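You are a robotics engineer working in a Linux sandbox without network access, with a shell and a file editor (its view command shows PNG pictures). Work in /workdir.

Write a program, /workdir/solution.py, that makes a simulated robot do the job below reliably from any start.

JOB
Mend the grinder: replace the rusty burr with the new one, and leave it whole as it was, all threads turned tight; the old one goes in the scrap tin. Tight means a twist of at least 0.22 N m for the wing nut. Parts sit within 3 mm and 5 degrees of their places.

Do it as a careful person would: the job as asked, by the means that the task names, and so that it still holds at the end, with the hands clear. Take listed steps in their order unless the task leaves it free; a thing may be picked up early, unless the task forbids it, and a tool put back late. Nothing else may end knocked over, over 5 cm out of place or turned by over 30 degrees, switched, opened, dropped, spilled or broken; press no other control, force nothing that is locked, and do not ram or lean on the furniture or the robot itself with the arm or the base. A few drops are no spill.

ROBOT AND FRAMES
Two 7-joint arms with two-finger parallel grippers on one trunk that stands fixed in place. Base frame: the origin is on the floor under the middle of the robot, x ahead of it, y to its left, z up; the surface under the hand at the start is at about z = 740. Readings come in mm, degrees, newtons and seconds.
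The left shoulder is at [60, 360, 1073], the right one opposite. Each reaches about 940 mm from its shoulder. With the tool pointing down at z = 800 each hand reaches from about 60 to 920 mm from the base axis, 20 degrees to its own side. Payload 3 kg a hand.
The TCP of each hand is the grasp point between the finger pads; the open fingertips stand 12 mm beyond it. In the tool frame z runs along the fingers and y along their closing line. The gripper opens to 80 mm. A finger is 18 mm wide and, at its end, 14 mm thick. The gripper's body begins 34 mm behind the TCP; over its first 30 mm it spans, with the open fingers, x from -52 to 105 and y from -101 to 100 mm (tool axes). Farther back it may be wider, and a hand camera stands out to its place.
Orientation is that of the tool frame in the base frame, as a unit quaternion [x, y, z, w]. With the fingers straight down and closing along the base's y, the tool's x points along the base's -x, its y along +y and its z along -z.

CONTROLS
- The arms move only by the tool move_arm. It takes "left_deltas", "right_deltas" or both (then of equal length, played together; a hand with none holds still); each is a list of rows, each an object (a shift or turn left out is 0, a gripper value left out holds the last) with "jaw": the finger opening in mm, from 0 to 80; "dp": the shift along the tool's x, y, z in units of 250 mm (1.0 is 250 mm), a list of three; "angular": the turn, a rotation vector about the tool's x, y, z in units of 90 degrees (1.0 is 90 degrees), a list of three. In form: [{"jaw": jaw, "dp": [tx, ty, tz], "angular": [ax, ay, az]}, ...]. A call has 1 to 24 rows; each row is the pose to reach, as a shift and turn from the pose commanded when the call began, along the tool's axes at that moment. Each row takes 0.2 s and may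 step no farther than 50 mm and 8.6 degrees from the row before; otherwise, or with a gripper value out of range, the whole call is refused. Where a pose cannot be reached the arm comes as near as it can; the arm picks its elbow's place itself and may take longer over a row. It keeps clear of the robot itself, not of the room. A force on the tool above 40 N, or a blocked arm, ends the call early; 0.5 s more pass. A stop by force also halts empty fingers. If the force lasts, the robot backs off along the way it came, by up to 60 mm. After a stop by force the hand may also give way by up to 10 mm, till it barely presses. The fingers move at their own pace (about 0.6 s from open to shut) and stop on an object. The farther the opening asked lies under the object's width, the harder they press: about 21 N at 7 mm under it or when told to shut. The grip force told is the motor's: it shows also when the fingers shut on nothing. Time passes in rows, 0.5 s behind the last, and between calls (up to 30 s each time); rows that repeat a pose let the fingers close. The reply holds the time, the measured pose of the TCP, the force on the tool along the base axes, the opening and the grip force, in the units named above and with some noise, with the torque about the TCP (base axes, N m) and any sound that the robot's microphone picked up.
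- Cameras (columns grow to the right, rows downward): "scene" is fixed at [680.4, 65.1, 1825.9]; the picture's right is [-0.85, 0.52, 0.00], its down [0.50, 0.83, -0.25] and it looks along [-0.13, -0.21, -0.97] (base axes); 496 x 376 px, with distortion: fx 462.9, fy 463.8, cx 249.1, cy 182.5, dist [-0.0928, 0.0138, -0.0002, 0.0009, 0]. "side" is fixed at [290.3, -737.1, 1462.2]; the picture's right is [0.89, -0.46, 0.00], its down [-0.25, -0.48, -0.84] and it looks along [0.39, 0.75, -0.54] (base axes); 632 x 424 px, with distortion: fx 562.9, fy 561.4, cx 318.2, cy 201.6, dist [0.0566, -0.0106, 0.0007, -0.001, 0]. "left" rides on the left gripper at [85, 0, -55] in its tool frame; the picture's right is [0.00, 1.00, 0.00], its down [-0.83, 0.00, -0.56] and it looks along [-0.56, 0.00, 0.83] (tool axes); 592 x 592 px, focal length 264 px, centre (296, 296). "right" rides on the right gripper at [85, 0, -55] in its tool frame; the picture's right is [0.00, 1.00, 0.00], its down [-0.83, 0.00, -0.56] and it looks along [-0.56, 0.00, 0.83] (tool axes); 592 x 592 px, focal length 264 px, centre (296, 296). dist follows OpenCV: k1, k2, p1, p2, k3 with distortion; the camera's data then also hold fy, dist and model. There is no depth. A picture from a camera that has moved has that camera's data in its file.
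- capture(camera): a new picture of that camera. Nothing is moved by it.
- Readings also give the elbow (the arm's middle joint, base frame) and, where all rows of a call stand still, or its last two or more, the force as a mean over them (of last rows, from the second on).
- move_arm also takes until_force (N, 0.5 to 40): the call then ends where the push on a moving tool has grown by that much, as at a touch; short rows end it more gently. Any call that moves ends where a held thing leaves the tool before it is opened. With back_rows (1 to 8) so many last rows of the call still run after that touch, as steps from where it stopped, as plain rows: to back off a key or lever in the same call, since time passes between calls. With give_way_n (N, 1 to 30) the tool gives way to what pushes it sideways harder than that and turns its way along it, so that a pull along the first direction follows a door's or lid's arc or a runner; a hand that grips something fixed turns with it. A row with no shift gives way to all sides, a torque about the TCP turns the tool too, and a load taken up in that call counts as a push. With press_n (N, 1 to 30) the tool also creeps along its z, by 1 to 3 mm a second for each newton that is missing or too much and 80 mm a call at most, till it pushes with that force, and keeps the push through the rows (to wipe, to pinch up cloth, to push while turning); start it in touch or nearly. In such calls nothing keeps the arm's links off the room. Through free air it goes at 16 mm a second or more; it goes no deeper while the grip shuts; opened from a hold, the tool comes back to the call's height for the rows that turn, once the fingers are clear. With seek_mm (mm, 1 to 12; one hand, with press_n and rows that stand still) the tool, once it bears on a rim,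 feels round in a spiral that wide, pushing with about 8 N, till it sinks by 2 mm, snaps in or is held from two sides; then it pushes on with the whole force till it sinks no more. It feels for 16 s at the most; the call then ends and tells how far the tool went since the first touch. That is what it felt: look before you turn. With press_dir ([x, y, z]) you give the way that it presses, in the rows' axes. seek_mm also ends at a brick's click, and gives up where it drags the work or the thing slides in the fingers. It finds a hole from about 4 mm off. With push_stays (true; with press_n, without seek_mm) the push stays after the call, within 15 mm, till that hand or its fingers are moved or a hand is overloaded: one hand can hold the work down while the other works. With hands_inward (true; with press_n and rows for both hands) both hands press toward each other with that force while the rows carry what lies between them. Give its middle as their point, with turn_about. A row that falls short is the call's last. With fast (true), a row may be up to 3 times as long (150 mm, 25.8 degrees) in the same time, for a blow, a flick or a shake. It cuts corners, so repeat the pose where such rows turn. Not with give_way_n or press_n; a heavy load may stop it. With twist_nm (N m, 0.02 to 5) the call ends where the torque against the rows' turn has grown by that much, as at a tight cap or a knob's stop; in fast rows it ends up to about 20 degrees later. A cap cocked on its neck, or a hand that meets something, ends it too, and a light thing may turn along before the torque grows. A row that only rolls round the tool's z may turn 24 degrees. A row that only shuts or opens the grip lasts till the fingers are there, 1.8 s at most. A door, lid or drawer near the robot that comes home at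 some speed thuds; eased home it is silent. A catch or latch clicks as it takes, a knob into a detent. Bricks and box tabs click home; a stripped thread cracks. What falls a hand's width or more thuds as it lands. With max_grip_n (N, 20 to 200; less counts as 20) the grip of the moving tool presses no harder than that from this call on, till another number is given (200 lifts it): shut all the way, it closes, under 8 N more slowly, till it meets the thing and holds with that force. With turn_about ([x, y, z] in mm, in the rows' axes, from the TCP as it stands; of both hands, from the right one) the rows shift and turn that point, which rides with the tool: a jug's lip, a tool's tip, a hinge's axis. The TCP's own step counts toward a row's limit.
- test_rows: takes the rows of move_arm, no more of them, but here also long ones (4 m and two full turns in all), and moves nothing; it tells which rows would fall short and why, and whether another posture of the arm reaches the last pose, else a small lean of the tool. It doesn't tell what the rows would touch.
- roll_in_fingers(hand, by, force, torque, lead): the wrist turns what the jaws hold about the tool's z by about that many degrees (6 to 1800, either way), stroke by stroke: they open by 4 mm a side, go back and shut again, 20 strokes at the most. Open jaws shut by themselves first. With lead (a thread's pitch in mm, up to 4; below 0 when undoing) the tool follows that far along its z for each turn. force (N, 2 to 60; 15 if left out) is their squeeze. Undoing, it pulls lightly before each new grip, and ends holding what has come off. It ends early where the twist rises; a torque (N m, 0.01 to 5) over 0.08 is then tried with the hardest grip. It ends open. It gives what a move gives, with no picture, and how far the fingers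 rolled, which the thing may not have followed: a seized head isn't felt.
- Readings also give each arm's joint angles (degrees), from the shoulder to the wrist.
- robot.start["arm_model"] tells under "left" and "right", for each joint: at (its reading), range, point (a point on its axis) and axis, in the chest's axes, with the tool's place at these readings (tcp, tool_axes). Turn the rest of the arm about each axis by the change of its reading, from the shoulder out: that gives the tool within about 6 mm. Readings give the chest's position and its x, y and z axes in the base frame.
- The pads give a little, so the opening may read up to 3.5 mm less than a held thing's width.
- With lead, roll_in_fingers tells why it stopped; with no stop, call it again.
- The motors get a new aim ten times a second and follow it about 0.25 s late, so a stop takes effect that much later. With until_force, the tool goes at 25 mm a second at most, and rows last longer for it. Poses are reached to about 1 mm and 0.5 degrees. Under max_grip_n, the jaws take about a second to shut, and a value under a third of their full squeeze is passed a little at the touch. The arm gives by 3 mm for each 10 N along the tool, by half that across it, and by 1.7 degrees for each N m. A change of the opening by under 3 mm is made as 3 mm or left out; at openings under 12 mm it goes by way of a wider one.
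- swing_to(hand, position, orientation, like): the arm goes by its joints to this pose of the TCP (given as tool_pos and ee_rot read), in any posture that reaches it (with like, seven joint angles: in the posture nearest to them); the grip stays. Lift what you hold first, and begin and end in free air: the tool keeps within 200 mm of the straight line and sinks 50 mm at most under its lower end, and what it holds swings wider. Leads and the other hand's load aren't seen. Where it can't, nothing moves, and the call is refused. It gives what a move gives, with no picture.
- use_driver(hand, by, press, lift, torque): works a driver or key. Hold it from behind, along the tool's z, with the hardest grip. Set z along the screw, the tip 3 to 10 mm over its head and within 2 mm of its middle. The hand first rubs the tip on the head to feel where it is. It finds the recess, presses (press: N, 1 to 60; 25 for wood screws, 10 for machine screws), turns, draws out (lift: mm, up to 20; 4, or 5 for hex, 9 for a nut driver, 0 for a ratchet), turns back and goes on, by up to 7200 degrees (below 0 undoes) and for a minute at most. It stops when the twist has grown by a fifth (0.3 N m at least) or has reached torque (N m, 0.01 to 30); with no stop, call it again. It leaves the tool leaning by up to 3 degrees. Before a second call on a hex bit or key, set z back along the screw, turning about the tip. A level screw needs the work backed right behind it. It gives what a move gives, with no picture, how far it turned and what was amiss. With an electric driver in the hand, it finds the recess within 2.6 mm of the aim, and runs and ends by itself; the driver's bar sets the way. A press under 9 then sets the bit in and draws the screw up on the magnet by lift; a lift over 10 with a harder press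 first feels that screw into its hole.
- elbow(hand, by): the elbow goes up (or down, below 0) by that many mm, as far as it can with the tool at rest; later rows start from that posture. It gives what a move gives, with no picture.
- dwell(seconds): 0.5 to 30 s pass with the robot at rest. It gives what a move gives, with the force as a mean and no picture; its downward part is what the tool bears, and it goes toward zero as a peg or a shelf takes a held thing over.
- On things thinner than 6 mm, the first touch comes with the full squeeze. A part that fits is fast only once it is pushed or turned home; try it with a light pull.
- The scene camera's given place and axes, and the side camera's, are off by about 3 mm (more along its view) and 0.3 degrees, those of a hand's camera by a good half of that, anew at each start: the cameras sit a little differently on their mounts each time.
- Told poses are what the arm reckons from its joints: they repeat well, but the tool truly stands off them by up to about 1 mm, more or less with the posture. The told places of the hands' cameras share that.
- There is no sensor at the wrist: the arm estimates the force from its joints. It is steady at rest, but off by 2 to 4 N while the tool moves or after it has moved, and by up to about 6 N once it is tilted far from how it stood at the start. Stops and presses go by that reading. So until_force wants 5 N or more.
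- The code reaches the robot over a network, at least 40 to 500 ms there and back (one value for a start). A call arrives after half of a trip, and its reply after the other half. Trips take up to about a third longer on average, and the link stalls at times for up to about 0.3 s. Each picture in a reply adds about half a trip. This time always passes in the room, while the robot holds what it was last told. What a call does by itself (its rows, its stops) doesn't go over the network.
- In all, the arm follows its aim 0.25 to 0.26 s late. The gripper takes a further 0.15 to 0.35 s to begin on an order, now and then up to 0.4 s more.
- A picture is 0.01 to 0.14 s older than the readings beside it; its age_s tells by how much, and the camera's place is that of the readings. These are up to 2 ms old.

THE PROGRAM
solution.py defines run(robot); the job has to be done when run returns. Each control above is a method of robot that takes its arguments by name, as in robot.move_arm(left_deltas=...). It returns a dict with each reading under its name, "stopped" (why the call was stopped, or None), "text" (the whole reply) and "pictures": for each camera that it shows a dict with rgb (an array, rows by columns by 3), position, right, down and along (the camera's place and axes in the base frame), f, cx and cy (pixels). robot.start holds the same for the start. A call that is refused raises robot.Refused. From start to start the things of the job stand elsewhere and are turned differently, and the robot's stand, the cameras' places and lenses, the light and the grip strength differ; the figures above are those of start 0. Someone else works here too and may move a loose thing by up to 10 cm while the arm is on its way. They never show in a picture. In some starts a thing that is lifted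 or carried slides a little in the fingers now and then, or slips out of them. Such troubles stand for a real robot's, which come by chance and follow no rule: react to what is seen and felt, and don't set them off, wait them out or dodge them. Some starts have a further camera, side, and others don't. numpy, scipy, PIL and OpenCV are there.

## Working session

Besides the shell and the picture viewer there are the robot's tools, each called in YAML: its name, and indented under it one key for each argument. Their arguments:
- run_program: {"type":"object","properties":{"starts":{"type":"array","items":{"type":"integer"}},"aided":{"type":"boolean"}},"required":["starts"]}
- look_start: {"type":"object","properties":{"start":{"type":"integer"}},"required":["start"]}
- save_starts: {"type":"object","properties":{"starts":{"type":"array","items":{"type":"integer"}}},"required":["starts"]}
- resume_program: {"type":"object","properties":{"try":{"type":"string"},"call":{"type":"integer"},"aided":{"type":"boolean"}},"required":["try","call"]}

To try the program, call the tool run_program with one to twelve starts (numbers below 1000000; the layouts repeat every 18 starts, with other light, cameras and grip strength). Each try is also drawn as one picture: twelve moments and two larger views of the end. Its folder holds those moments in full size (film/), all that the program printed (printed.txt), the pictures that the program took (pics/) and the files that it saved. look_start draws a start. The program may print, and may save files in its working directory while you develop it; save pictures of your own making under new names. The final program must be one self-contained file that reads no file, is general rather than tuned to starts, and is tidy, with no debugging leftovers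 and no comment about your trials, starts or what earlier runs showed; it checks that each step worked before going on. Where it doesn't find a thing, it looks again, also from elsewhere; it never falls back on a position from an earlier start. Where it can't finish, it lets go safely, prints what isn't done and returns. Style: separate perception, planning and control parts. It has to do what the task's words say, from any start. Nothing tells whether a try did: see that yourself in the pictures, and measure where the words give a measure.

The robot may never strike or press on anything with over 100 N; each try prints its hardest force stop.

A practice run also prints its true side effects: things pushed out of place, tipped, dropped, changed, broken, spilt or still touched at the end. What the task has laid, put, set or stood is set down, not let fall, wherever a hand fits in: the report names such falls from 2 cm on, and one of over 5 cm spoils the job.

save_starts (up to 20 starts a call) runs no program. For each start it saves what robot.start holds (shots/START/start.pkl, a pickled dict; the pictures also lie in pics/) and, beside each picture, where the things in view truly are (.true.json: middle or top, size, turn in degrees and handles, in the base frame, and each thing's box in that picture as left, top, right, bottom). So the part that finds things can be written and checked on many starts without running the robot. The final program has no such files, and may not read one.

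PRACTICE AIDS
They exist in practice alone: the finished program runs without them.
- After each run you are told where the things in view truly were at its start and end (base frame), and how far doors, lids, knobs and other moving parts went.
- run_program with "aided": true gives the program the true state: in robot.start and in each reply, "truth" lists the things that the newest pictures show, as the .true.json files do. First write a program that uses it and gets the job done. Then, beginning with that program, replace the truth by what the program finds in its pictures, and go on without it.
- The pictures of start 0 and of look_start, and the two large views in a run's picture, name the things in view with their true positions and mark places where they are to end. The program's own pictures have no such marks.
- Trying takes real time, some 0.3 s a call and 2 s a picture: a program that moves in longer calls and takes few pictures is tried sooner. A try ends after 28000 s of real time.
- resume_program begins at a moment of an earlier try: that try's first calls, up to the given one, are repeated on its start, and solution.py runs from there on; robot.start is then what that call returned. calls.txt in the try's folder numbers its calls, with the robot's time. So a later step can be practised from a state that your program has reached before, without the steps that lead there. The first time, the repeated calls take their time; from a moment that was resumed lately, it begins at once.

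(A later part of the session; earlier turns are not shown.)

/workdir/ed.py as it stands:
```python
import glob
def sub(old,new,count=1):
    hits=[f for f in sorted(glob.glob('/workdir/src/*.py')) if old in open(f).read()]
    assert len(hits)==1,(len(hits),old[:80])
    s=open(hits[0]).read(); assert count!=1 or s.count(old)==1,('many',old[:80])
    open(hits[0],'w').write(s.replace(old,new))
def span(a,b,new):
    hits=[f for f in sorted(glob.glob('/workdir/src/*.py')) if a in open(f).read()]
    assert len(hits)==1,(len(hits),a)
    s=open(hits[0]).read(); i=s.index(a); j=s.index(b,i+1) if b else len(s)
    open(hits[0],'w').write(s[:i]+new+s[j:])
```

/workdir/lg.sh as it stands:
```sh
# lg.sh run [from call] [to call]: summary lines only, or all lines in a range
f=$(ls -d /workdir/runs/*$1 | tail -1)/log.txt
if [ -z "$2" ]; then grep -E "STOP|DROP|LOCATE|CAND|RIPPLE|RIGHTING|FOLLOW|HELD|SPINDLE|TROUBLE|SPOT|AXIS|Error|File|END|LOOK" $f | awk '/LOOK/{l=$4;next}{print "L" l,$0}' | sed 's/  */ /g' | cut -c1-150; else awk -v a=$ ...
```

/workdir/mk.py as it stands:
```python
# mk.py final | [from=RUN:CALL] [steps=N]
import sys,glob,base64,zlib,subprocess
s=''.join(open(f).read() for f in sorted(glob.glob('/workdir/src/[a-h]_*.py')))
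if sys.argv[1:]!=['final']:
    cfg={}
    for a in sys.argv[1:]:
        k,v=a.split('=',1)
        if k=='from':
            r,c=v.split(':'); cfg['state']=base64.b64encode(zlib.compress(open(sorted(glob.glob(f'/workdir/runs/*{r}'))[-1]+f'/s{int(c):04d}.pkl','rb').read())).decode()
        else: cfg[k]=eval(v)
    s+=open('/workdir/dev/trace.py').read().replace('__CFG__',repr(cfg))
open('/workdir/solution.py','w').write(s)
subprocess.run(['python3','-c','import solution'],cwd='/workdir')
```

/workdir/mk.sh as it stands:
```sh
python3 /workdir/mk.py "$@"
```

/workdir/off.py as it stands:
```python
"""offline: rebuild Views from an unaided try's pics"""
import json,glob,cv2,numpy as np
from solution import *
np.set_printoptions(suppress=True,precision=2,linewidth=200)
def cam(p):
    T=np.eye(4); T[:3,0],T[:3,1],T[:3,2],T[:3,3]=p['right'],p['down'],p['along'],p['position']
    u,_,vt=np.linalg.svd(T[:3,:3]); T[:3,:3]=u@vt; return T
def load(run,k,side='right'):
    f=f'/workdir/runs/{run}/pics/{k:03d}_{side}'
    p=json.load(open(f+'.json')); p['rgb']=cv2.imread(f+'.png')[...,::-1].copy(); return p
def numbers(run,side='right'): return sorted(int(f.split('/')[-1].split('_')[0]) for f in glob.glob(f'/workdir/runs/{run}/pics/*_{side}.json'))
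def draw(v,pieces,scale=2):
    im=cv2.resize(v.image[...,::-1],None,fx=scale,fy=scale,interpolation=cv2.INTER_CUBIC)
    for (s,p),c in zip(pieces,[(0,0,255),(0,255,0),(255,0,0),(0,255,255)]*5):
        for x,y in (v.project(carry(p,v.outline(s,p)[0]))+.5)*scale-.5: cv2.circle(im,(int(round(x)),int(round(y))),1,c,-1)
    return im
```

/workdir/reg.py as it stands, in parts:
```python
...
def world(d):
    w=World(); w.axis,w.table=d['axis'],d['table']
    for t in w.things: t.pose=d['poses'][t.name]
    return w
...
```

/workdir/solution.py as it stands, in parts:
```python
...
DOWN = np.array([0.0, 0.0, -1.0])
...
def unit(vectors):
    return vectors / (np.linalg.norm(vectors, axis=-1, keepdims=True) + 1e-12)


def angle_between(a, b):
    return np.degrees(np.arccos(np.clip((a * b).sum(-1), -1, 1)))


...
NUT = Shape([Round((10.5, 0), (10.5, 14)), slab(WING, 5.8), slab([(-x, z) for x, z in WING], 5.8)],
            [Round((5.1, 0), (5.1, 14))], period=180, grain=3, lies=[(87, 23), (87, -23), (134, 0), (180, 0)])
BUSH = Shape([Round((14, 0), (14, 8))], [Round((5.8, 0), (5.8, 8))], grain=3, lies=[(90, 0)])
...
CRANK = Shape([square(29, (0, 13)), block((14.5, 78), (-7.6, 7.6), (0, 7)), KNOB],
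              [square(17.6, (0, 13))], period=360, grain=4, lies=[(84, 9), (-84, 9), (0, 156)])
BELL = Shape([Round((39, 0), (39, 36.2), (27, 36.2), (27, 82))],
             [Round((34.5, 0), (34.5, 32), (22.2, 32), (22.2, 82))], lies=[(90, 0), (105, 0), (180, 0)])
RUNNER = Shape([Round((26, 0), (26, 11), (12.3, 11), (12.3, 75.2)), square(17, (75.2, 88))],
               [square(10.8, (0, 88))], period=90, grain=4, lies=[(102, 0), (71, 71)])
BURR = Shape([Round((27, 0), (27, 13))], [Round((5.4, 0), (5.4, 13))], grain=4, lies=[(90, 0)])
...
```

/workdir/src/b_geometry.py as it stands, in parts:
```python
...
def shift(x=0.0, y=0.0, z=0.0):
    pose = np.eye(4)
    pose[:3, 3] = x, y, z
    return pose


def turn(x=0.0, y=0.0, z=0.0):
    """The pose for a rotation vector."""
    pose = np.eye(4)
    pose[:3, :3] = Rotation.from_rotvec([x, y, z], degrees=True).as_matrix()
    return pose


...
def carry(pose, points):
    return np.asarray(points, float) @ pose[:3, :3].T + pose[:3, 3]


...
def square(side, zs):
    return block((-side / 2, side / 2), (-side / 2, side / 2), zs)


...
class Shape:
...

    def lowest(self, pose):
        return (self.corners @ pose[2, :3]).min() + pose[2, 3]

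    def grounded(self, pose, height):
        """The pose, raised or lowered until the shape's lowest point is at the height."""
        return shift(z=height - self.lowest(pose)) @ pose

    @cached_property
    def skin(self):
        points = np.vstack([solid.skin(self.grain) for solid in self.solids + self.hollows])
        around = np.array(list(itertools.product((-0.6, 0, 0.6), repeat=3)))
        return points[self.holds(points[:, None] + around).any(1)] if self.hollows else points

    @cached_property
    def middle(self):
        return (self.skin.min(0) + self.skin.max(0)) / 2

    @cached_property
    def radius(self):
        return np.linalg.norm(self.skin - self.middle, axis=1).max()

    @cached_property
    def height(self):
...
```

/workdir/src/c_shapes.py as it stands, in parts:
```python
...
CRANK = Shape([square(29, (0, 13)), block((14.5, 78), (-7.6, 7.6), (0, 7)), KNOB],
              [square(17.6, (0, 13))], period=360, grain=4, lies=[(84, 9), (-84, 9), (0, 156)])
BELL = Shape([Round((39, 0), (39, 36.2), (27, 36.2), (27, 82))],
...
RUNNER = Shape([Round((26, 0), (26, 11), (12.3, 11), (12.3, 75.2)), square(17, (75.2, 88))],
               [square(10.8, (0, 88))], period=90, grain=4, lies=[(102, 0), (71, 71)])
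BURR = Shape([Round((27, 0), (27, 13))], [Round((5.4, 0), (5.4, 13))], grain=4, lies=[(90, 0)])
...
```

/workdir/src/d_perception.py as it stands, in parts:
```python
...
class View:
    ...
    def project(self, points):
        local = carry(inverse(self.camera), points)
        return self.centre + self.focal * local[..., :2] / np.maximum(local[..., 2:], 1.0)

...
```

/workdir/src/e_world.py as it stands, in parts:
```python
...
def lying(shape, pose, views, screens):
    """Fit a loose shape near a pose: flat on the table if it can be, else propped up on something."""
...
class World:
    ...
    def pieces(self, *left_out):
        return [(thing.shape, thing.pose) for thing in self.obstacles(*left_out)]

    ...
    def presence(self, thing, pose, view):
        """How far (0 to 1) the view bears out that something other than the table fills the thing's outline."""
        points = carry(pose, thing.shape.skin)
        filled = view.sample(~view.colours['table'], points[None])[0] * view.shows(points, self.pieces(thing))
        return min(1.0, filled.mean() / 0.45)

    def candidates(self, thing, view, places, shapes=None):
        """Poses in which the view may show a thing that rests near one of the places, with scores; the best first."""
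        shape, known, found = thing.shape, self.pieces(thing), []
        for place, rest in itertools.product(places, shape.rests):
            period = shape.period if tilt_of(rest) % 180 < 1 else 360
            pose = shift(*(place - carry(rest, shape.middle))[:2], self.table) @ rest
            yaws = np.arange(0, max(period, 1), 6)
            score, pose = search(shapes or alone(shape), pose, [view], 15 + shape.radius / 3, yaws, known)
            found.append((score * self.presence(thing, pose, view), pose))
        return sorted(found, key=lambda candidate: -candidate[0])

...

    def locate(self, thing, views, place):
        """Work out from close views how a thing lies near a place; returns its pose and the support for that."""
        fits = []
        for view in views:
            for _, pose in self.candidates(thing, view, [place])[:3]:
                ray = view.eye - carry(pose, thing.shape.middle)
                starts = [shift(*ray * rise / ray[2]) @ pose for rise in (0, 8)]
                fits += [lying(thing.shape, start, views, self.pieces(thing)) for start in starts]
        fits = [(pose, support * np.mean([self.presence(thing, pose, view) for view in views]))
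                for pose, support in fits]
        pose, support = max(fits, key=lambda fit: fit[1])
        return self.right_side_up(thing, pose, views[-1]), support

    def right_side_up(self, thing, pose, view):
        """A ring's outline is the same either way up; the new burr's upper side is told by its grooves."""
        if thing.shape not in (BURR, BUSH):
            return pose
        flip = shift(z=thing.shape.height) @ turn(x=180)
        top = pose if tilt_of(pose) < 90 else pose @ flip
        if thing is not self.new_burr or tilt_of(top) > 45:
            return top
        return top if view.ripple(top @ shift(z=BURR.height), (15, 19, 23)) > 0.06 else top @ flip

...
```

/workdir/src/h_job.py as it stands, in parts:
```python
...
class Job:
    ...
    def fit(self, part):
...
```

```bash
cd /workdir && cat > rests.py <<'E'
from solution import *
np.set_printoptions(suppress=True,precision=2,linewidth=200)
for n,s in dict(NUT=NUT,BUSH=BUSH,CRANK=CRANK,BELL=BELL,RUNNER=RUNNER,BURR=BURR).items():
    tree,ends=s.falls
    ends=ends.copy()
    def canon(d):
        if s.period==0: return np.array([np.hypot(d[0],d[1]),0,d[2]])
        if s.period==180: return d*np.array([-1,-1,1]) if (d[0]<-0.05 or abs(d[0])<=.05 and d[1]<0) else d
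        if s.period==90:
            a=np.degrees(np.arctan2(d[1],d[0]))%90; r=np.hypot(d[0],d[1]); return np.array([r*np.cos(np.radians(a)),r*np.sin(np.radians(a)),d[2]])
        return d
    E=np.array([canon(d) for d in ends]); R=np.array([canon(-r[2,:3]) for r in s.rests])
    cl=[]
    for e in E:
        for c in cl:
            if angle_between(c[0],e)<8: c[1]+=1; break
        else: cl.append([e,1])
    print(n)
    for e,k in sorted(cl,key=lambda c:-c[1]):
        ax=unit(np.cross(e,DOWN))*angle_between(e,DOWN)
        print('   down',e,'share %.1f%%'%(k/40),'rotvec',ax,'nearest listed %.0f'%angle_between(R,e).min())
E
python3 rests.py; cat dev/trace.py; cat mc.py | head -80
```

```text
NUT
   down [ 0.  0. -1.] share 30.1% rotvec [-0.  0.  0.] nearest listed 0
   down [ 0.26 -0.97  0.  ] share 23.0% rotvec [86.92 23.38  0.  ] nearest listed 0
   down [ 0.26  0.97 -0.  ] share 22.9% rotvec [-86.84  23.35   0.  ] nearest listed 0
   down [0.   0.72 0.7 ] share 17.1% rotvec [-134.24    0.19    0.  ] nearest listed 0
   down [-0.  0.  1.] share 6.1% rotvec [  -0.49 -179.89   -0.  ] nearest listed 0
   down [0.   0.54 0.84] share 0.4% rotvec [-147.65    0.      0.  ] nearest listed 14
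   down [-0.    0.18  0.98] share 0.3% rotvec [-169.6    -0.04   -0.  ] nearest listed 10
   down [0.   0.33 0.94] share 0.1% rotvec [-160.43    0.96    0.  ] nearest listed 20
BUSH
   down [0. 0. 1.] share 36.0% rotvec [ -0. 180.   0.] nearest listed 90
   down [ 0.  0. -1.] share 36.0% rotvec [0. 0. 0.] nearest listed 0
   down [1. 0. 0.] share 28.0% rotvec [-0.   90.08  0.  ] nearest listed 0
CRANK
   down [ 0.11  0.99 -0.09] share 32.5% rotvec [-84.17   9.04   0.  ] nearest listed 0
   down [ 0.11 -0.98 -0.14] share 32.4% rotvec [81.57  8.79  0.  ] nearest listed 2
   down [-0. -0. -1.] share 14.9% rotvec [ 0. -0.  0.] nearest listed 0
   down [-0.41 -0.    0.91] share 9.2% rotvec [   0.18 -155.68    0.  ] nearest listed 48
   down [ 1.    0.   -0.06] share 2.0% rotvec [-0.   86.74  0.  ] nearest listed 69
   down [-0.36 -0.27  0.89] share 1.9% rotvec [  92.94 -121.84    0.  ] nearest listed 48
   down [-0.34  0.34  0.88] share 1.9% rotvec [-106.92 -107.08   -0.  ] nearest listed 48
   down [-0.01  0.99  0.13] share 0.9% rotvec [-97.61  -0.77  -0.  ] nearest listed 15
   down [ 0.04 -1.    0.02] share 0.8% rotvec [91.08  3.38  0.  ] nearest listed 8
   down [-0.15  0.85  0.51] share 0.5% rotvec [-119.02  -20.4    -0.  ] nearest listed 39
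   down [-0.14 -0.86  0.5 ] share 0.4% rotvec [118.34 -19.33   0.  ] nearest listed 38
   down [-0.09 -0.93  0.36] share 0.3% rotvec [110.85 -10.52   0.  ] nearest listed 29
   down [-0.06  0.95  0.3 ] share 0.3% rotvec [-107.46   -7.05   -0.  ] nearest listed 25
   down [-0.02 -0.99  0.17] share 0.3% rotvec [99.57 -1.78  0.  ] nearest listed 17
   down [ 0.1  -0.88 -0.47] share 0.2% rotvec [61.55  6.69  0.  ] nearest listed 23
   down [ 0.03  0.28 -0.96] share 0.2% rotvec [-16.47   1.91   0.  ] nearest listed 17
   down [ 0.03 -0.27 -0.96] share 0.2% rotvec [15.87  1.84  0.  ] nearest listed 16
   down [ 0.1   0.9  -0.43] share 0.2% rotvec [-64.29   6.87   0.  ] nearest listed 20
   down [ 0.06 -0.59 -0.8 ] share 0.1% rotvec [36.28  3.82  0.  ] nearest listed 36
   down [ 0.06  0.54 -0.84] share 0.1% rotvec [-32.47   3.53   0.  ] nearest listed 33
   down [-0.3  -0.51  0.81] share 0.1% rotvec [124.41 -71.79   0.  ] nearest listed 52
   down [ 0.08  0.71 -0.7 ] share 0.1% rotvec [-45.7    4.84   0.  ] nearest listed 39
   down [-0.29  0.54  0.79] share 0.1% rotvec [-125.59  -66.8    -0.  ] nearest listed 53
   down [-0.2   0.74  0.64] share 0.1% rotvec [-125.44  -34.28   -0.  ] nearest listed 50
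   down [ 0.1  -0.93 -0.34] share 0.1% rotvec [69.73  7.65  0.  ] nearest listed 14
   down [-0.25 -0.63  0.73] share 0.1% rotvec [127.4  -50.58   0.  ] nearest listed 55
   down [-0.38  0.15  0.91] share 0.1% rotvec [ -57.29 -144.62   -0.  ] nearest listed 48
   down [ 0.08 -0.72 -0.69] share 0.0% rotvec [46.25  5.15  0.  ] nearest listed 38
   down [ 0.11  0.97 -0.24] share 0.0% rotvec [-75.88   8.27   0.  ] nearest listed 8
   down [ 0.09  0.82 -0.56] share 0.0% rotvec [-55.42   6.02   0.  ] nearest listed 29
   down [ 0.9  -0.44  0.01] share 0.0% rotvec [39.85 81.59  0.  ] nearest listed 58
   down [-0.19 -0.77  0.61] share 0.0% rotvec [123.99 -29.94   0.  ] nearest listed 47
BELL
   down [0.97 0.   0.25] share 77.5% rotvec [ -0.   104.46   0.  ] nearest listed 1
   down [ 0.  0. -1.] share 15.2% rotvec [0. 0. 0.] nearest listed 0
   down [0. 0. 1.] share 7.2% rotvec [ -0.   179.94   0.  ] nearest listed 0
RUNNER
   down [0.15 0.97 0.2 ] share 20.8% rotvec [-100.45   15.91    0.  ] nearest listed 35
   down [0.97 0.15 0.2 ] share 20.4% rotvec [-15.86 100.45   0.  ] nearest listed 9
   down [0.88 0.45 0.18] share 14.3% rotvec [-45.62  89.53   0.  ] nearest listed 18
   down [0.45 0.88 0.18] share 14.2% rotvec [-89.55  45.57   0.  ] nearest listed 18
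   down [0.7  0.7  0.17] share 14.1% rotvec [-70.66  70.72   0.  ] nearest listed 0
   down [ 0.  0. -1.] share 13.8% rotvec [-0.  0.  0.] nearest listed 0
   down [0.98 0.01 0.21] share 0.8% rotvec [ -0.74 102.16   0.  ] nearest listed 0
   down [0.   0.98 0.21] share 0.8% rotvec [-101.93    0.12    0.  ] nearest listed 44
   down [0. 0. 1.] share 0.6% rotvec [-179.92    0.01    0.  ] nearest listed 78
   down [0.57 0.8  0.18] share 0.1% rotvec [-81.93  58.25   0.  ] nearest listed 9
   down [0.93 0.3  0.2 ] share 0.1% rotvec [-30.51  96.68   0.  ] nearest listed 17
   down [0.79 0.58 0.18] share 0.0% rotvec [-59.36  80.82   0.  ] nearest listed 9
BURR
   down [ 0.  0. -1.] share 38.2% rotvec [0.   0.05 0.  ] nearest listed 0
   down [0. 0. 1.] share 38.2% rotvec [ -0.   179.95   0.  ] nearest listed 90
   down [1. 0. 0.] share 23.6% rotvec [-0.  90.1  0. ] nearest listed 0


# ---------------- development tracing (not part of the final program) ----------------
_CFG = __CFG__
import pickle as _pk, sys as _sys, time as _time, traceback as _tb
np.set_printoptions(suppress=True, precision=1, linewidth=250)
_L = dict(n=0, calls=0, t=0, truth={}, f=None, job=None)
def _log(*a):
    if _L['f'] is None: _L['f'] = open('log.txt', 'w')
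    print('c%d %.0fs' % (_L['calls'], _L['t']), *a, file=_L['f'], flush=True)
def _stack():
    f, out = _sys._getframe(2), []
    while f:
        if isinstance(f.f_locals.get('self'), Job) and f.f_code.co_name not in ('run', 'persist') and f.f_code.co_name[0] not in '_<': out.append(f.f_code.co_name)
        f = f.f_back
    return '.'.join(out[::-1][-3:])
class _Robot:
    def __init__(s, r): s.r, s.start, s.Refused = r, r.start, r.Refused
    def __getattr__(s, name):
        def call(**k):
            rep = getattr(s.r, name)(**k); _L['calls'] += 1; _L['t'] = rep.get('time', _L['t']); _L['rep'] = rep
            if name == 'move_arm' and rep['stopped'] and 'as was asked' not in rep['stopped']: _log('  STOP', _stack(), rep.get('right_tool_pos'), rep['stopped'][:150], [l for l in rep['text'].split('\n') if 'sound' in l or 'thud' in l])
            if name == 'capture':
                _L['truth'] = {t['name']: t for t in rep.get('truth') or []}
            return rep
        return call
_NAMES = {'rusty burr': 'rusty burr', 'new burr': 'burr', 'runner': 'grinder runner', 'bell': 'grinder bell', 'crank': 'grinder crank', 'bush': 'brass bush', 'wing nut': 'wing nut'}
def _err(thing, pose):
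    t = _L['truth'].get(_NAMES.get(thing.name))
    if not t or pose is None: return ''
    return 'err %s tyaw %.0f ttilt %s' % (carry(pose, thing.shape.middle) - t['centre'], t['yaw'], t['tilt'])
def _p(T): return 'None' if T is None else '%s y%.1f t%.1f' % (T[:3, 3], yaw_of(T), tilt_of(T))
def _wrap(owner, name, after):
    f = getattr(owner, name) if owner else globals()[name]
    def g(*a, **k):
        r = f(*a, **k); after(r, *a, **k); return r
    setattr(owner, name, g) if owner else globals().__setitem__(name, g)
def _a_play(r, h, poses, jaw=None, **k):
    rep = _L['rep']
    extra = [l for l in rep['text'].split('\n') if not l.startswith(('time', 'left', 'right', 'chest', 'stops so far')) and l != rep['stopped']]
    _log(' ', _stack(), h.side[0], h.tool[:3, 3], 'y%.0f l%.0f' % (h.arm.yaw(h.tool), 180 - tilt_of(h.tool)), 'e', (h.tool - poses[-1])[:3, 3], 'gap', h.gap, 'F', np.array(rep[h.side + '_ft_force']), 'Tz', h.twist,
         'J%s' % ','.join('%.0f' % a for a in h.joints), k or '', (rep['stopped'] or '').replace('the force on the tool changed by as much as was asked','FORCE').replace('(right hand): ','')[11:100], str(extra)[:200] if extra else '')
_wrap(Hand, 'play', _a_play)
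def _a_look(v, h):
    _L['n'] += 1; v.n = _L['n']; w = _L['job'].world
    pic = dict(v.picture); pic['png'] = cv2.imencode('.png', pic.pop('rgb'))[1]
    _pk.dump(dict(pic=pic, tag=_stack(), tool=h.tool, gap=h.gap, mount=v.mount, part=h.part and h.part.name, held=h.held, truth=list(_L['truth'].values()), axis=w.axis, table=w.table,
                  poses={t.name: t.pose for t in w.things}), open('v%03d.pkl' % v.n, 'wb'))
    _log('  LOOK', v.n)
_wrap(Hand, 'look', _a_look)
_wrap(None, 'refine', lambda r, *a, **k: _L.setdefault('sup', []).append(round(float(r[1]), 2)))
_wrap(World, 'follow', lambda r, w, t, v: _log('  FOLLOW', t.name, r, _L['sup'][-1], _p(t.pose), _err(t, t.pose)))
_wrap(World, 'spot', lambda r, w, t, *a, **k: _log('  SPOT', t.name, _L['sup'][-3:], _p(r), _err(t, r)))
_wrap(World, 'locate', lambda r, w, t, v, p: _log('  LOCATE', t.name, '%.2f' % r[1], p[:2].round(), _p(r[0]), _err(t, r[0])))
_wrap(World, 'on_bell', lambda r, w, t, v: _log('  ONBELL LOCATE', t.name, r, _L['sup'][-1], _p(t.pose), _err(t, t.pose)))
_wrap(World, 'on_spindle', lambda r, w, t, v: r and _log('  ONSPINDLE', t.name, r, _p(t.pose), _err(t, t.pose)))
_wrap(World, 'candidates', lambda r, w, t, v, p, *a: t.lost_at is not None and _log('  CAND', t.name, len(p), ['%.2f %s t%.0f' % (s, carry(q, t.shape.middle)[:2].round(), tilt_of(q)) for s, q in r[:2]], _tru(t)))
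_wrap(View, 'ripple', lambda r, *a: _log('  RIPPLE %.3f' % r))
_wrap(Planner, 'righting', lambda r, pl, t, hs: _log('  RIGHTING', t.name, r and (r[0].side, r[1].width, 'l%.0f' % (180 - tilt_of(r[2])), inverse(r[1].tool)[:3, 3].round())))
def _tru(thing):
    t = _L['truth'].get(_NAMES.get(thing.name)); return t and 'truth %s t%s' % (np.round(t['centre']), t['tilt'])
_wrap(World, 'sight_spindle', lambda r, w, v: _log('  SPINDLE', _L['sup'][-1], (w.spindle.pose - w.axis)[:3, 3].round(2).tolist()))
_wrap(World, 'measure_grinder', lambda r, w, v: _log('  AXIS', _p(w.axis), _err(w.nut, w.nut.pose)))
def _a_hold(r, j, v):
    h = j.hand; d = h.held @ h.grip.tool
    _log('  HELD', h.part.name, _L['sup'][-2:], d[:3, 3], rotation_vector(d), _err(h.part, h.tool @ h.held))
_wrap(Job, 'check_hold', _a_hold)
_persist = Job.persist
def _my_persist(j, name, step):
    def traced():
        _log('STEP', name); _L['step'] = name
        _pk.dump(dict(poses={t.name: (t.pose, t.lost_at) for t in j.world.things}, axis=j.world.axis, table=j.world.table, bare=np.packbits(j.world.bare), step=name, threaded=j.threaded, side=j.hand.side,
                      hands=[(h.mounts, h.part and h.part.name, h.held, h.grip and tuple(h.grip), h.aim) for h in j.hands]), open('s%04d.pkl' % _L['calls'], 'wb'))
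        try: return step()
        except (Retry, Failed) as e:
            _log('TROUBLE', e)
            if 'not to be found' in str(e): raise Failed('dev stop')
            raise
        except Exception: _log(_tb.format_exc()); raise
    return _persist(j, name, traced)
Job.persist = _my_persist
def run(robot):
    _L['job'] = job = Job(_Robot(robot)); t0 = _time.process_time()
    if _CFG.get('state'):
        import base64, zlib
        S = _pk.loads(zlib.decompress(base64.b64decode(_CFG['state']))); w = job.world; by = {t.name: t for t in w.things}
        for n, (a, b) in S['poses'].items(): by[n].pose, by[n].lost_at = a, b
        w.axis, w.table, w.bare = S['axis'], S['table'], np.unpackbits(S['bare']).reshape(w.CELLS) > 0; job.threaded = S['threaded']; job.hand = getattr(job, S['side'])
        for h, (m, p, held, grip, aim) in zip(job.hands, S['hands']): h.mounts, h.part, h.held, h.grip, h.aim = m, by.get(p), held, grip and Grip(*grip), aim
        steps = job.steps(); i = [n for n, _ in steps].index(S['step']); job.steps = lambda: steps[i:i + _CFG.get('steps', 99)]
    if _CFG.get('exp'): return exec(_CFG['exp'], {**globals(), 'job': job, 'w': job.world})
    try: job.run()
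    except Exception: _log(_tb.format_exc()); print(_tb.format_exc()[-400:])
    _log('END cpu %.0f' % (_time.process_time() - t0))
# planning-only test: a part lies at a random place and in a random way near the grinder; can its step be planned?
import dry
from dry import *
def scatter(w,part,rng,spread=150):
    while True:
        rest=part.shape.rests[rng.integers(len(part.shape.rests))]
        if part.shape in (BURR,BUSH) and rng.random()<0.8: rest=part.shape.rests[0]
        a=rng.uniform(0,2*np.pi); r=rng.uniform(40,spread); P=w.axis[:3,3]+[r*np.cos(a),r*np.sin(a),0]
        pose=turn(z=rng.uniform(0,360))@rest; pose=shift(*(P-carry(pose,part.shape.middle))[:2],w.table)@pose
        pts=carry(pose,part.shape.skin)
        if not any(sh.touches(carry(inverse(po),pts),0.5) for sh,po in w.pieces(part)): return pose
def push_out(j,part):
    t=time.time(); push=j.plan.pushing(part,j.hands)
    if push is None: raise Failed('no push')
    h,gap,a,b=push; way=(b-a)[:3,3]; part.pose=shift(*way-4*unit(way))@part.pose; LOG.append(f'PUSH{way[:2].round()} g{gap} l{180-tilt_of(a):.0f} {time.time()-t:.0f}s')
Job.push_out=push_out
def stage(s,k):
    j=mk(s)
    for name,step in j.steps()[2:k]: step()
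    return j
if __name__=='__main__':
  import copy
  rng=np.random.default_rng(int(sys.argv[1]))
  for s in map(int,sys.argv[2:]):
    j=mk(s); w=j.world
    parts=[w.nut,w.bush,w.crank,w.bell,w.runner,w.old_burr,w.new_burr,w.runner,w.bell,w.crank,w.bush]
    for (name,step),part in zip(j.steps()[2:-2],parts):
        saved={t:t.pose for t in w.things}; hs=[(h.aim,h.gap) for h in j.hands]; hand=j.hand
        part.pose=P=scatter(w,part,rng); LOG.clear(); t=time.time()
        try: j.persist(name,step); res='ok'
        except (Failed,Retry) as e: res=f'FAIL {e}'
        print(s,name,'t%.0f'%tilt_of(P),(carry(P,part.shape.middle)-w.axis[:3,3])[:2].round(),res,' '.join(LOG)[:150],'%.0fs'%(time.time()-t),flush=True)
        if res!='ok': pickle.dump((s,name,part.name,{t.name:(P if t is part else saved[t]) for t in w.things}),open(f'mcf/{s}_{sys.argv[1]}_{name.replace(" ","_")}.pkl','wb'))
        for t in w.things: t.pose=saved[t]
        for h,(a,g) in zip(j.hands,hs): h.aim=h.tool=a; h.gap=g; h.part=None
        j.hand=hand; step()
```

```bash
cd /workdir && sh lg.sh 037_start100 | grep -E "LOCATE|CAND|TROUBLE" | cut -c1-150 | head -40; echo; grep -h " LOCATE" runs/03[34]_*/log.txt | grep -v ONBELL | sed 's/  */ /g' | cut -d' ' -f3- | cut -c1-130; ls runs/037_start100/s0*.pkl
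```

```text
L13 c113 300s TROUBLE the crank slipped
L14 c116 304s CAND crank 7 ['0.38 [1145. -562.] t84', '0.34 [ 695. -226.] t84'] truth [ 719. -381. 787.] t87
L16 c120 326s CAND crank 1 ['0.40 [ 689. -208.] t0', '0.30 [ 726. -236.] t84'] truth [ 719. -381. 787.] t87
L16 c120 326s CAND crank 1 ['0.48 [ 699. -208.] t84', '0.41 [ 699. -231.] t84'] truth [ 719. -381. 787.] t87
L16 c120 326s LOCATE crank 0.29 [ 695. -226.] [ 722.4 -252.1 756.7] y179.4 t87.4 err [-29.1 153.7 -31.8] tyaw 5 ttilt 87
L18 c126 350s CAND crank 1 ['0.24 [ 835. -206.] t156', '0.11 [ 799. -217.] t84'] truth [ 719. -381. 787.] t87
L18 c126 350s CAND crank 1 ['0.41 [ 791. -201.] t84', '0.23 [ 791. -205.] t84'] truth [ 719. -381. 787.] t87
L18 c126 350s LOCATE crank 0.24 [ 826. -202.] [ 765.1 -235.8 756.9] y89.9 t93.2 err [ 70.6 177.9 -32.4] tyaw 5 ttilt 87
L19 c128 366s CAND crank 8 ['0.38 [ 694. -205.] t84', '0.36 [ 720. -374.] t84'] truth [ 719. -381. 787.] t87
L21 c132 386s CAND crank 1 ['0.23 [ 751. -388.] t84', '0.19 [ 732. -373.] t156'] truth [ 719. -381. 787.] t87
L21 c132 386s CAND crank 1 ['0.42 [ 735. -345.] t84', '0.36 [ 711. -364.] t156'] truth [ 719. -381. 787.] t87
L21 c132 386s LOCATE crank 0.16 [ 720. -374.] [ 713.2 -316.4 760.1] y-97.0 t81.8 err [ 14.3 29. -25.7] tyaw 5 ttilt 87
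L23 c136 410s CAND crank 1 ['0.31 [ 711. -239.] t84', '0.30 [ 691. -239.] t84'] truth [ 719. -381. 787.] t87
L23 c136 410s CAND crank 1 ['0.39 [ 699. -238.] t84', '0.28 [ 698. -233.] t84'] truth [ 719. -381. 787.] t87
L23 c136 410s LOCATE crank 0.26 [ 691. -266.] [ 673.1 -211. 760.2] y-89.6 t81.6 err [-21.4 137.3 -24.8] tyaw 5 ttilt 87
L24 c139 435s CAND crank 7 ['0.36 [ 720. -409.] t84', '0.29 [ 930. -415.] t84'] truth [ 719. -381. 787.] t87
L26 c143 458s CAND crank 1 ['0.19 [ 724. -388.] t84', '0.18 [ 716. -387.] t156'] truth [ 719. -381. 787.] t87
L26 c143 458s CAND crank 1 ['0.32 [ 705. -396.] t156', '0.19 [ 722. -383.] t84'] truth [ 719. -381. 787.] t87
L26 c143 458s LOCATE crank 0.14 [ 720. -409.] [ 687.7 -384.8 821.6] y-5.9 t155.0 err [-12.1 -6.4 -1.4] tyaw 5 ttilt 87
L28 c147 483s CAND crank 1 ['0.24 [ 727. -382.] t0', '0.20 [ 700. -387.] t156'] truth [ 719. -381. 787.] t87
L28 c147 483s CAND crank 1 ['0.29 [ 704. -396.] t156', '0.24 [ 724. -378.] t84'] truth [ 719. -381. 787.] t87
L28 c147 483s LOCATE crank 0.17 [ 698. -393.] [ 694. -411.9 813.4] y60.1 t157.2 err [-13.5 -13.6 -8.8] tyaw 5 ttilt 87
L29 c149 502s CAND crank 8 ['0.36 [1150. -556.] t84', '0.36 [ 687. -207.] t0'] truth [ 719. -381. 787.] t87
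L31 c153 518s CAND crank 1 ['0.29 [ 657. -248.] t156', '0.28 [ 677. -212.] t0'] truth [ 719. -381. 787.] t87
L31 c153 518s CAND crank 1 ['0.35 [ 698. -234.] t84', '0.28 [ 669. -267.] t156'] truth [ 719. -381. 787.] t87
L31 c153 518s LOCATE crank 0.27 [ 673. -245.] [ 670.4 -206.4 764.7] y-87.2 t76.4 err [-23.3 142.6 -22.5] tyaw 5 ttilt 87
L32 c155 538s CAND crank 8 ['0.38 [1140. -38.] t84', '0.35 [ 735. -396.] t84'] truth [ 719. -381. 787.] t87
L33 c157 550s CAND crank 8 ['0.29 [715. 469.] t84', '0.29 [1007. 304.] t84'] truth [ 719. -381. 787.] t87
L34 c159 562s CAND crank 8 ['0.33 [1145. 21.] t84', '0.31 [1048. 268.] t0'] truth [ 719. -381. 787.] t87
L35 c161 576s CAND crank 8 ['0.35 [ 722. -394.] t84', '0.33 [1052. 268.] t84'] truth [ 719. -381. 787.] t87
L37 c165 594s CAND crank 1 ['0.18 [ 711. -363.] t156', '0.15 [ 729. -357.] t84'] truth [ 719. -381. 787.] t87
L37 c165 594s CAND crank 1 ['0.29 [ 717. -378.] t156', '0.26 [ 727. -350.] t84'] truth [ 719. -381. 787.] t87
L37 c165 594s LOCATE crank 0.16 [ 698. -353.] [ 710.9 -397.7 814.1] y80.0 t156.3 err [ 0.3 4. -7.1] tyaw 5 ttilt 87
L38 c167 617s CAND crank 8 ['0.35 [ 750. -360.] t84', '0.35 [ 757. -357.] t84'] truth [ 719. -381. 787.] t87
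L40 c173 642s CAND crank 1 ['0.20 [ 742. -378.] t156', '0.10 [ 745. -389.] t84'] truth [ 719. -381. 787.] t87
L40 c173 642s CAND crank 1 ['0.23 [ 739. -341.] t84', '0.17 [ 724. -350.] t0'] truth [ 719. -381. 787.] t87
L40 c173 642s LOCATE crank 0.09 [ 757. -357.] [ 773.9 -361.7 755.3] y-174.7 t81.5 err [ 24.4 -7.9 -33.9] tyaw 5 ttilt 87
L42 c177 667s CAND crank 1 ['0.17 [ 704. -197.] t156', '0.11 [ 716. -212.] t84'] truth [ 719. -381. 787.] t87
L42 c177 667s CAND crank 1 ['0.49 [ 700. -203.] t84', '0.42 [ 700. -202.] t84'] truth [ 719. -381. 787.] t87
L42 c177 667s LOCATE crank 0.30 [ 697. -195.] [ 674.5 -175.5 760.3] y-89.5 t82.4 err [-20. 172.8 -27.1] tyaw 5 ttilt 87

LOCATE runner 0.56 [ 691. -452.] [ 649.9 -452.4 767.3] y91.1 t101.4 err [-0. -0.4 -0.4] tyaw -89 ttilt 102
LOCATE crank 0.49 [ 837. -417.] [ 849.6 -458.4 754.6] y140.6 t78.5 err [1.3 1.1 2.1] tyaw 141 ttilt 85
LOCATE wing nut 0.73 [ 602. -280.] [ 600.7 -280.5 739.6] y6.9 t0.0 err [-0.3 0.5 -0.5] tyaw -173 ttilt 0
LOCATE runner 0.69 [ 446. -638.] [ 445.3 -637.9 739.8] y16.0 t0.0 err [-0.7 0.1 -0.2] tyaw -165 ttilt 0
LOCATE runner 0.58 [ 730. -508.] [ 731.2 -507.2 739.5] y29.0 t0.0 err [ 0.2 -0.1 -0.5] tyaw -152 ttilt 0
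LOCATE bell 0.78 [623. 75.] [622.3 75. 740.5] y2.8 t0.1 err [ 0.3 -0. 0.5] tyaw -45 ttilt 0
LOCATE wing nut 0.56 [ 699. -386.] [ 705.2 -375.7 751.8] y-30.8 t92.7 err [0.8 0.8 0.3] tyaw -31 ttilt 90
LOCATE runner 0.69 [ 528. -330.] [ 528.9 -330.9 739.5] y9.4 t0.0 err [-0.1 0.1 -0.5] tyaw 12 ttilt 0
LOCATE crank 0.55 [471. 31.] [497. 2.7 756.1] y95.5 t85.5 err [ 0.5 -1. 0.9] tyaw 94 ttilt 85
LOCATE new burr 0.78 [561. -88.] [560. -88.6 741. ] y0.1 t0.0 err [ 1. -0.6 1.5] tyaw 166 ttilt 0
LOCATE crank 0.54 [595. 34.] [625. 5.4 756.7] y173.4 t84.5 err [0.1 1.4 1.9] tyaw 174 ttilt 85
LOCATE new burr 0.74 [ 465. -152.] [ 464.5 -152.7 741.2] y0.0 t0.0 err [0.5 0.3 1.7] tyaw 59 ttilt 0
LOCATE wing nut 0.56 [ 584. -338.] [ 587.1 -344.6 758.5] y-141.8 t133.7 err [ 0.2 -0.4 1. ] tyaw -141 ttilt 133
LOCATE wing nut 0.55 [ 530. -360.] [ 535.1 -364.7 758.4] y-126.1 t133.4 err [ 0.7 -0. 1. ] tyaw -125 ttilt 133
LOCATE wing nut 0.54 [ 525. -357.] [ 531.6 -361.4 758.5] y-128.0 t133.6 err [0.4 0.5 0.9] tyaw -127 ttilt 133
LOCATE wing nut 0.55 [ 572. -436.] [ 582.4 -439.5 751.9] y-104.6 t90.5 err [0.8 0.2 0.8] tyaw -104 ttilt 90
LOCATE scrap tin 0.31 [684. 17.] [681.2 18.8 740.7] y1.0 t0.1 
LOCATE rusty burr 0.25 [745. 4.] [740.9 22.3 765.5] y91.3 t89.1 err [78.4 8.4 15.6] tyaw -103 ttilt 0
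LOCATE rusty burr 0.66 [670. 12.] [669.1 13.5 744.2] y-2.0 t0.4 err [ 0. -0.5 0.7] tyaw -103 ttilt 0
LOCATE bell 0.75 [519. 166.] [519.5 165.4 740.4] y2.8 t0.0 err [ 0.6 -0.6 0.4] tyaw -70 ttilt 0
LOCATE bush 0.62 [ 683. -502.] [ 682.6 -500.8 740.8] y-0.0 t0.0 err [-0.4 0.2 0.8] tyaw -161 ttilt 180
LOCATE crank 0.58 [ 520. -173.] [ 491. -204.1 757. ] y10.0 t85.8 err [ 0.1 -0.4 1.5] tyaw 9 ttilt 85
LOCATE runner 0.67 [ 620. -512.] [ 619.9 -512.3 739.9] y37.5 t0.0 err [-0.1 -0.3 -0.1] tyaw -144 ttilt 0
LOCATE bush 0.70 [ 734. -377.] [ 732.6 -377.7 740.5] y0.0 t0.0 err [-0.4 -0.7 0.5] tyaw -136 ttilt 0
LOCATE runner 0.75 [ 508. -580.] [ 509.8 -580.3 739.2] y14.0 t0.1 err [ 0.9 -0.2 -0.8] tyaw -165 ttilt 0
LOCATE runner 0.54 [494. 130.] [455.9 151.4 767.7] y59.7 t101.6 err [-0.7 0.9 -0.1] tyaw -120 ttilt 102
runs/037_start100/s0000.pkl
runs/037_start100/s0007.pkl
runs/037_start100/s0014.pkl
runs/037_start100/s0076.pkl
runs/037_start100/s0097.pkl
runs/037_start100/s0114.pkl
runs/037_start100/s0177.pkl
```

```bash
cd /workdir && cat > e3.py <<'E'
from ed import *
sub("""              [square(17.6, (0, 13))], period=360, grain=4, lies=[(84, 9), (-84, 9), (0, 156)])""",
    """              [square(17.6, (0, 13))], period=360, grain=4, lies=[(84, 9), (-84, 9), (0, -156), (0, 87), (0, -90)])""")
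sub("lies=[(102, 0), (71, 71)])","lies=[(102, 0), (71, 71), (180, 0)])")
sub('''    @cached_property
    def falls(self):''','''    @cached_property
    def leanings(self):
        """Poses at all tilts, such as it may take when something props it up."""
        return [self.grounded(turn(y=tilt) @ turn(z=spin), 0.0)
                for tilt in range(20, 180, 20) for spin in range(0, max(self.period, 1), 30)]

    @cached_property
    def falls(self):''')
sub('''    def candidates(self, thing, view, places, shapes=None):''','''    def candidates(self, thing, view, places, shapes=None, rests=None):''')
sub("itertools.product(places, shape.rests):","itertools.product(places, rests or shape.rests):")
span('''    def locate(self, thing, views, place):''','''    def right_side_up(''','''    def locate(self, thing, views, place):
        """Work out from close views how a thing lies near a place; returns its pose and the support for that."""
        def fits(rests, count):
            for view in views:
                for _, rough in self.candidates(thing, view, [place], rests=rests)[:count]:
                    ray = view.eye - carry(rough, thing.shape.middle)
                    for start in (shift(*ray * rise / ray[2]) @ rough for rise in (0, 8)):
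                        pose, support = lying(thing.shape, start, views, self.pieces(thing))
                        yield pose, support * np.mean([self.presence(thing, pose, each) for each in views])

        best = max(fits(thing.shape.rests, 3), key=lambda fit: fit[1])
        if best[1] < thing.seen and thing.seat:
            best = max(best, *fits(thing.shape.leanings, 6), key=lambda fit: fit[1])
        return self.right_side_up(thing, best[0], views[-1]), best[1]

''')
E
python3 e3.py && sh mk.sh final && cat > loc.py <<'E'
from reg import *
import time
run='runs/037_start100'
cases=[(15,16,[695,-226]),(17,18,[826,-202]),(20,21,[720,-374]),(22,23,[691,-266]),(25,26,[720,-409]),(27,28,[698,-393]),(30,31,[673,-245]),(36,37,[698,-353]),(39,40,[757,-357]),(41,42,[697,-195])]
def one(c):
    a,b,p,strip=c
    D=[pickle.load(open(f'{run}/v{k:03d}.pkl','rb')) for k in (a,b)]; w=world(D[1]); V=[view(d) for d in D]
    old=CRANK.rests
    if strip: CRANK.rests=old[:4]
    t=time.process_time(); q,s=w.locate(w.crank,V,np.array([*p,765.]))
    CRANK.rests=old
    return f'{a} {p} strip{strip} sup {s:.2f} mid {carry(q,CRANK.middle)} down {-q[2,:3]} {time.process_time()-t:.0f}s'
if __name__=='__main__':
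    for r in Pool(6).map(one,[(*c,0) for c in cases]+[(*c,1) for c in cases if c[2][1]<-340],1): print(r)
E
nproc; time OMP_NUM_THREADS=1 OPENBLAS_NUM_THREADS=1 python3 loc.py
```

```text
2
Still running in the background as job /tmp/bash_jobs.1000/1d1098c3723a (pid 6940).
```

```bash
cd /workdir; cat /tmp/bash_jobs.1000/1d1098c3723a/stdout /tmp/bash_jobs.1000/1d1098c3723a/stderr; ps aux | grep loc.py | head
```

```text
2
agent     7188  0.0  0.0   4320  2640 ?        S    09:12   0:00 grep loc.py
```

```bash
cd /workdir && kill -- -$(cat /tmp/bash_jobs.1000/1d1098c3723a/pid); cat > tm.py <<'E'
from reg import *
import time
run='runs/037_start100'
D=[pickle.load(open(f'{run}/v{k:03d}.pkl','rb')) for k in (20,21)]; w=world(D[1]); V=[view(d) for d in D]
for i in range(2):
    t=time.process_time(); c=w.candidates(w.crank,V[i],[np.array([720,-374,765.])]); print(time.process_time()-t,[(round(s,2),-q[2,:3],carry(q,CRANK.middle)) for s,q in c[:3]])
    t=time.process_time(); q,s=lying(CRANK,c[0][1],V,w.pieces(w.crank)); print(time.process_time()-t,s,carry(q,CRANK.middle),-q[2,:3])
print([t for t in D[1]['truth'] if 'crank' in t['name']])
E
OMP_NUM_THREADS=1 python3 tm.py
```

```text
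14.392286262 [(np.float64(0.42), array([ 1.  , -0.  , -0.05]), array([ 720.  , -382.36,  786.28])), (np.float64(0.23), array([-1., -0., -0.]), array([ 703.32, -387.55,  786.9 ])), (np.float64(0.23), array([ 0.11, -0.99, -0.1 ]), array([ 743.73, -388.24,  754.42]))]
0.1277696199999987 0.4132189545077481 [ 720.03 -382.78  785.65] [ 1.   -0.01 -0.06]
13.724839364 [(np.float64(0.51), array([ 1.  , -0.  , -0.05]), array([ 718.96, -383.4 ,  786.28])), (np.float64(0.42), array([ 0.11,  0.99, -0.1 ]), array([ 734.22, -347.92,  754.42])), (np.float64(0.33), array([ 0.11, -0.99, -0.1 ]), array([ 730.67, -341.99,  754.42]))]
0.14040902399999666 0.4120345090956566 [ 720.03 -382.78  785.64] [ 1.   -0.01 -0.06]
[{'name': 'grinder crank', 'centre': [719.0, -381.0, 787.0], 'size': [94.0, 29.0, 48.0], 'yaw': 5.0, 'tilt': 87, 'foot_top_z': [738.0, 835.0]}]
```

```bash
cd /workdir && cat > tm.py <<'E'
from reg import *
import time
run='runs/037_start100'
ims=[]
for ks in ((20,21),(25,26),(27,28)):
  D=[pickle.load(open(f'{run}/v{k:03d}.pkl','rb')) for k in ks]; w=world(D[1]); V=[view(d) for d in D]
  c=w.candidates(w.crank,V[1],[np.array([720,-380,765.])],rests=CRANK.rests[4:5])
  q,s=lying(CRANK,c[0][1],V,w.pieces(w.crank)); print(ks,c[0][0],s,carry(q,CRANK.middle),-q[2,:3],[w.presence(w.crank,q,v) for v in V],[lying(CRANK,q,[v],w.pieces(w.crank))[1] for v in V])
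  for v in V:
    x,y=v.project(carry(q,CRANK.middle)).astype(int)
    a=cv2.resize(v.image[...,::-1],None,fx=2,fy=2,interpolation=cv2.INTER_CUBIC); b=draw(v,[(CRANK,q)])
    crop=lambda im: cv2.getRectSubPix(im,(260,300),(2.0*x,2.0*y))
    ims.append(np.vstack([crop(a),crop(b)]))
cv2.imwrite('v/onend.png',np.hstack(ims))
E
OMP_NUM_THREADS=1 python3 tm.py
```

```text
(20, 21) 0.511911825423969 0.41514930690912555 [ 720.02 -382.78  785.63] [ 1.   -0.01 -0.06] [1.0, 1.0] [np.float64(0.3974931226481695), np.float64(0.4632242246367865)]
(25, 26) 0.5170007658123758 0.4728043027305457 [ 719.94 -382.85  785.54] [ 1.   -0.   -0.06] [1.0, 1.0] [np.float64(0.44828809138829795), np.float64(0.5059403747171592)]
(27, 28) 0.5423389283963375 0.5003204738384599 [ 719.84 -382.8   785.67] [ 1.   -0.01 -0.06] [1.0, 1.0] [np.float64(0.5010781367471591), np.float64(0.5027465944148358)]
```

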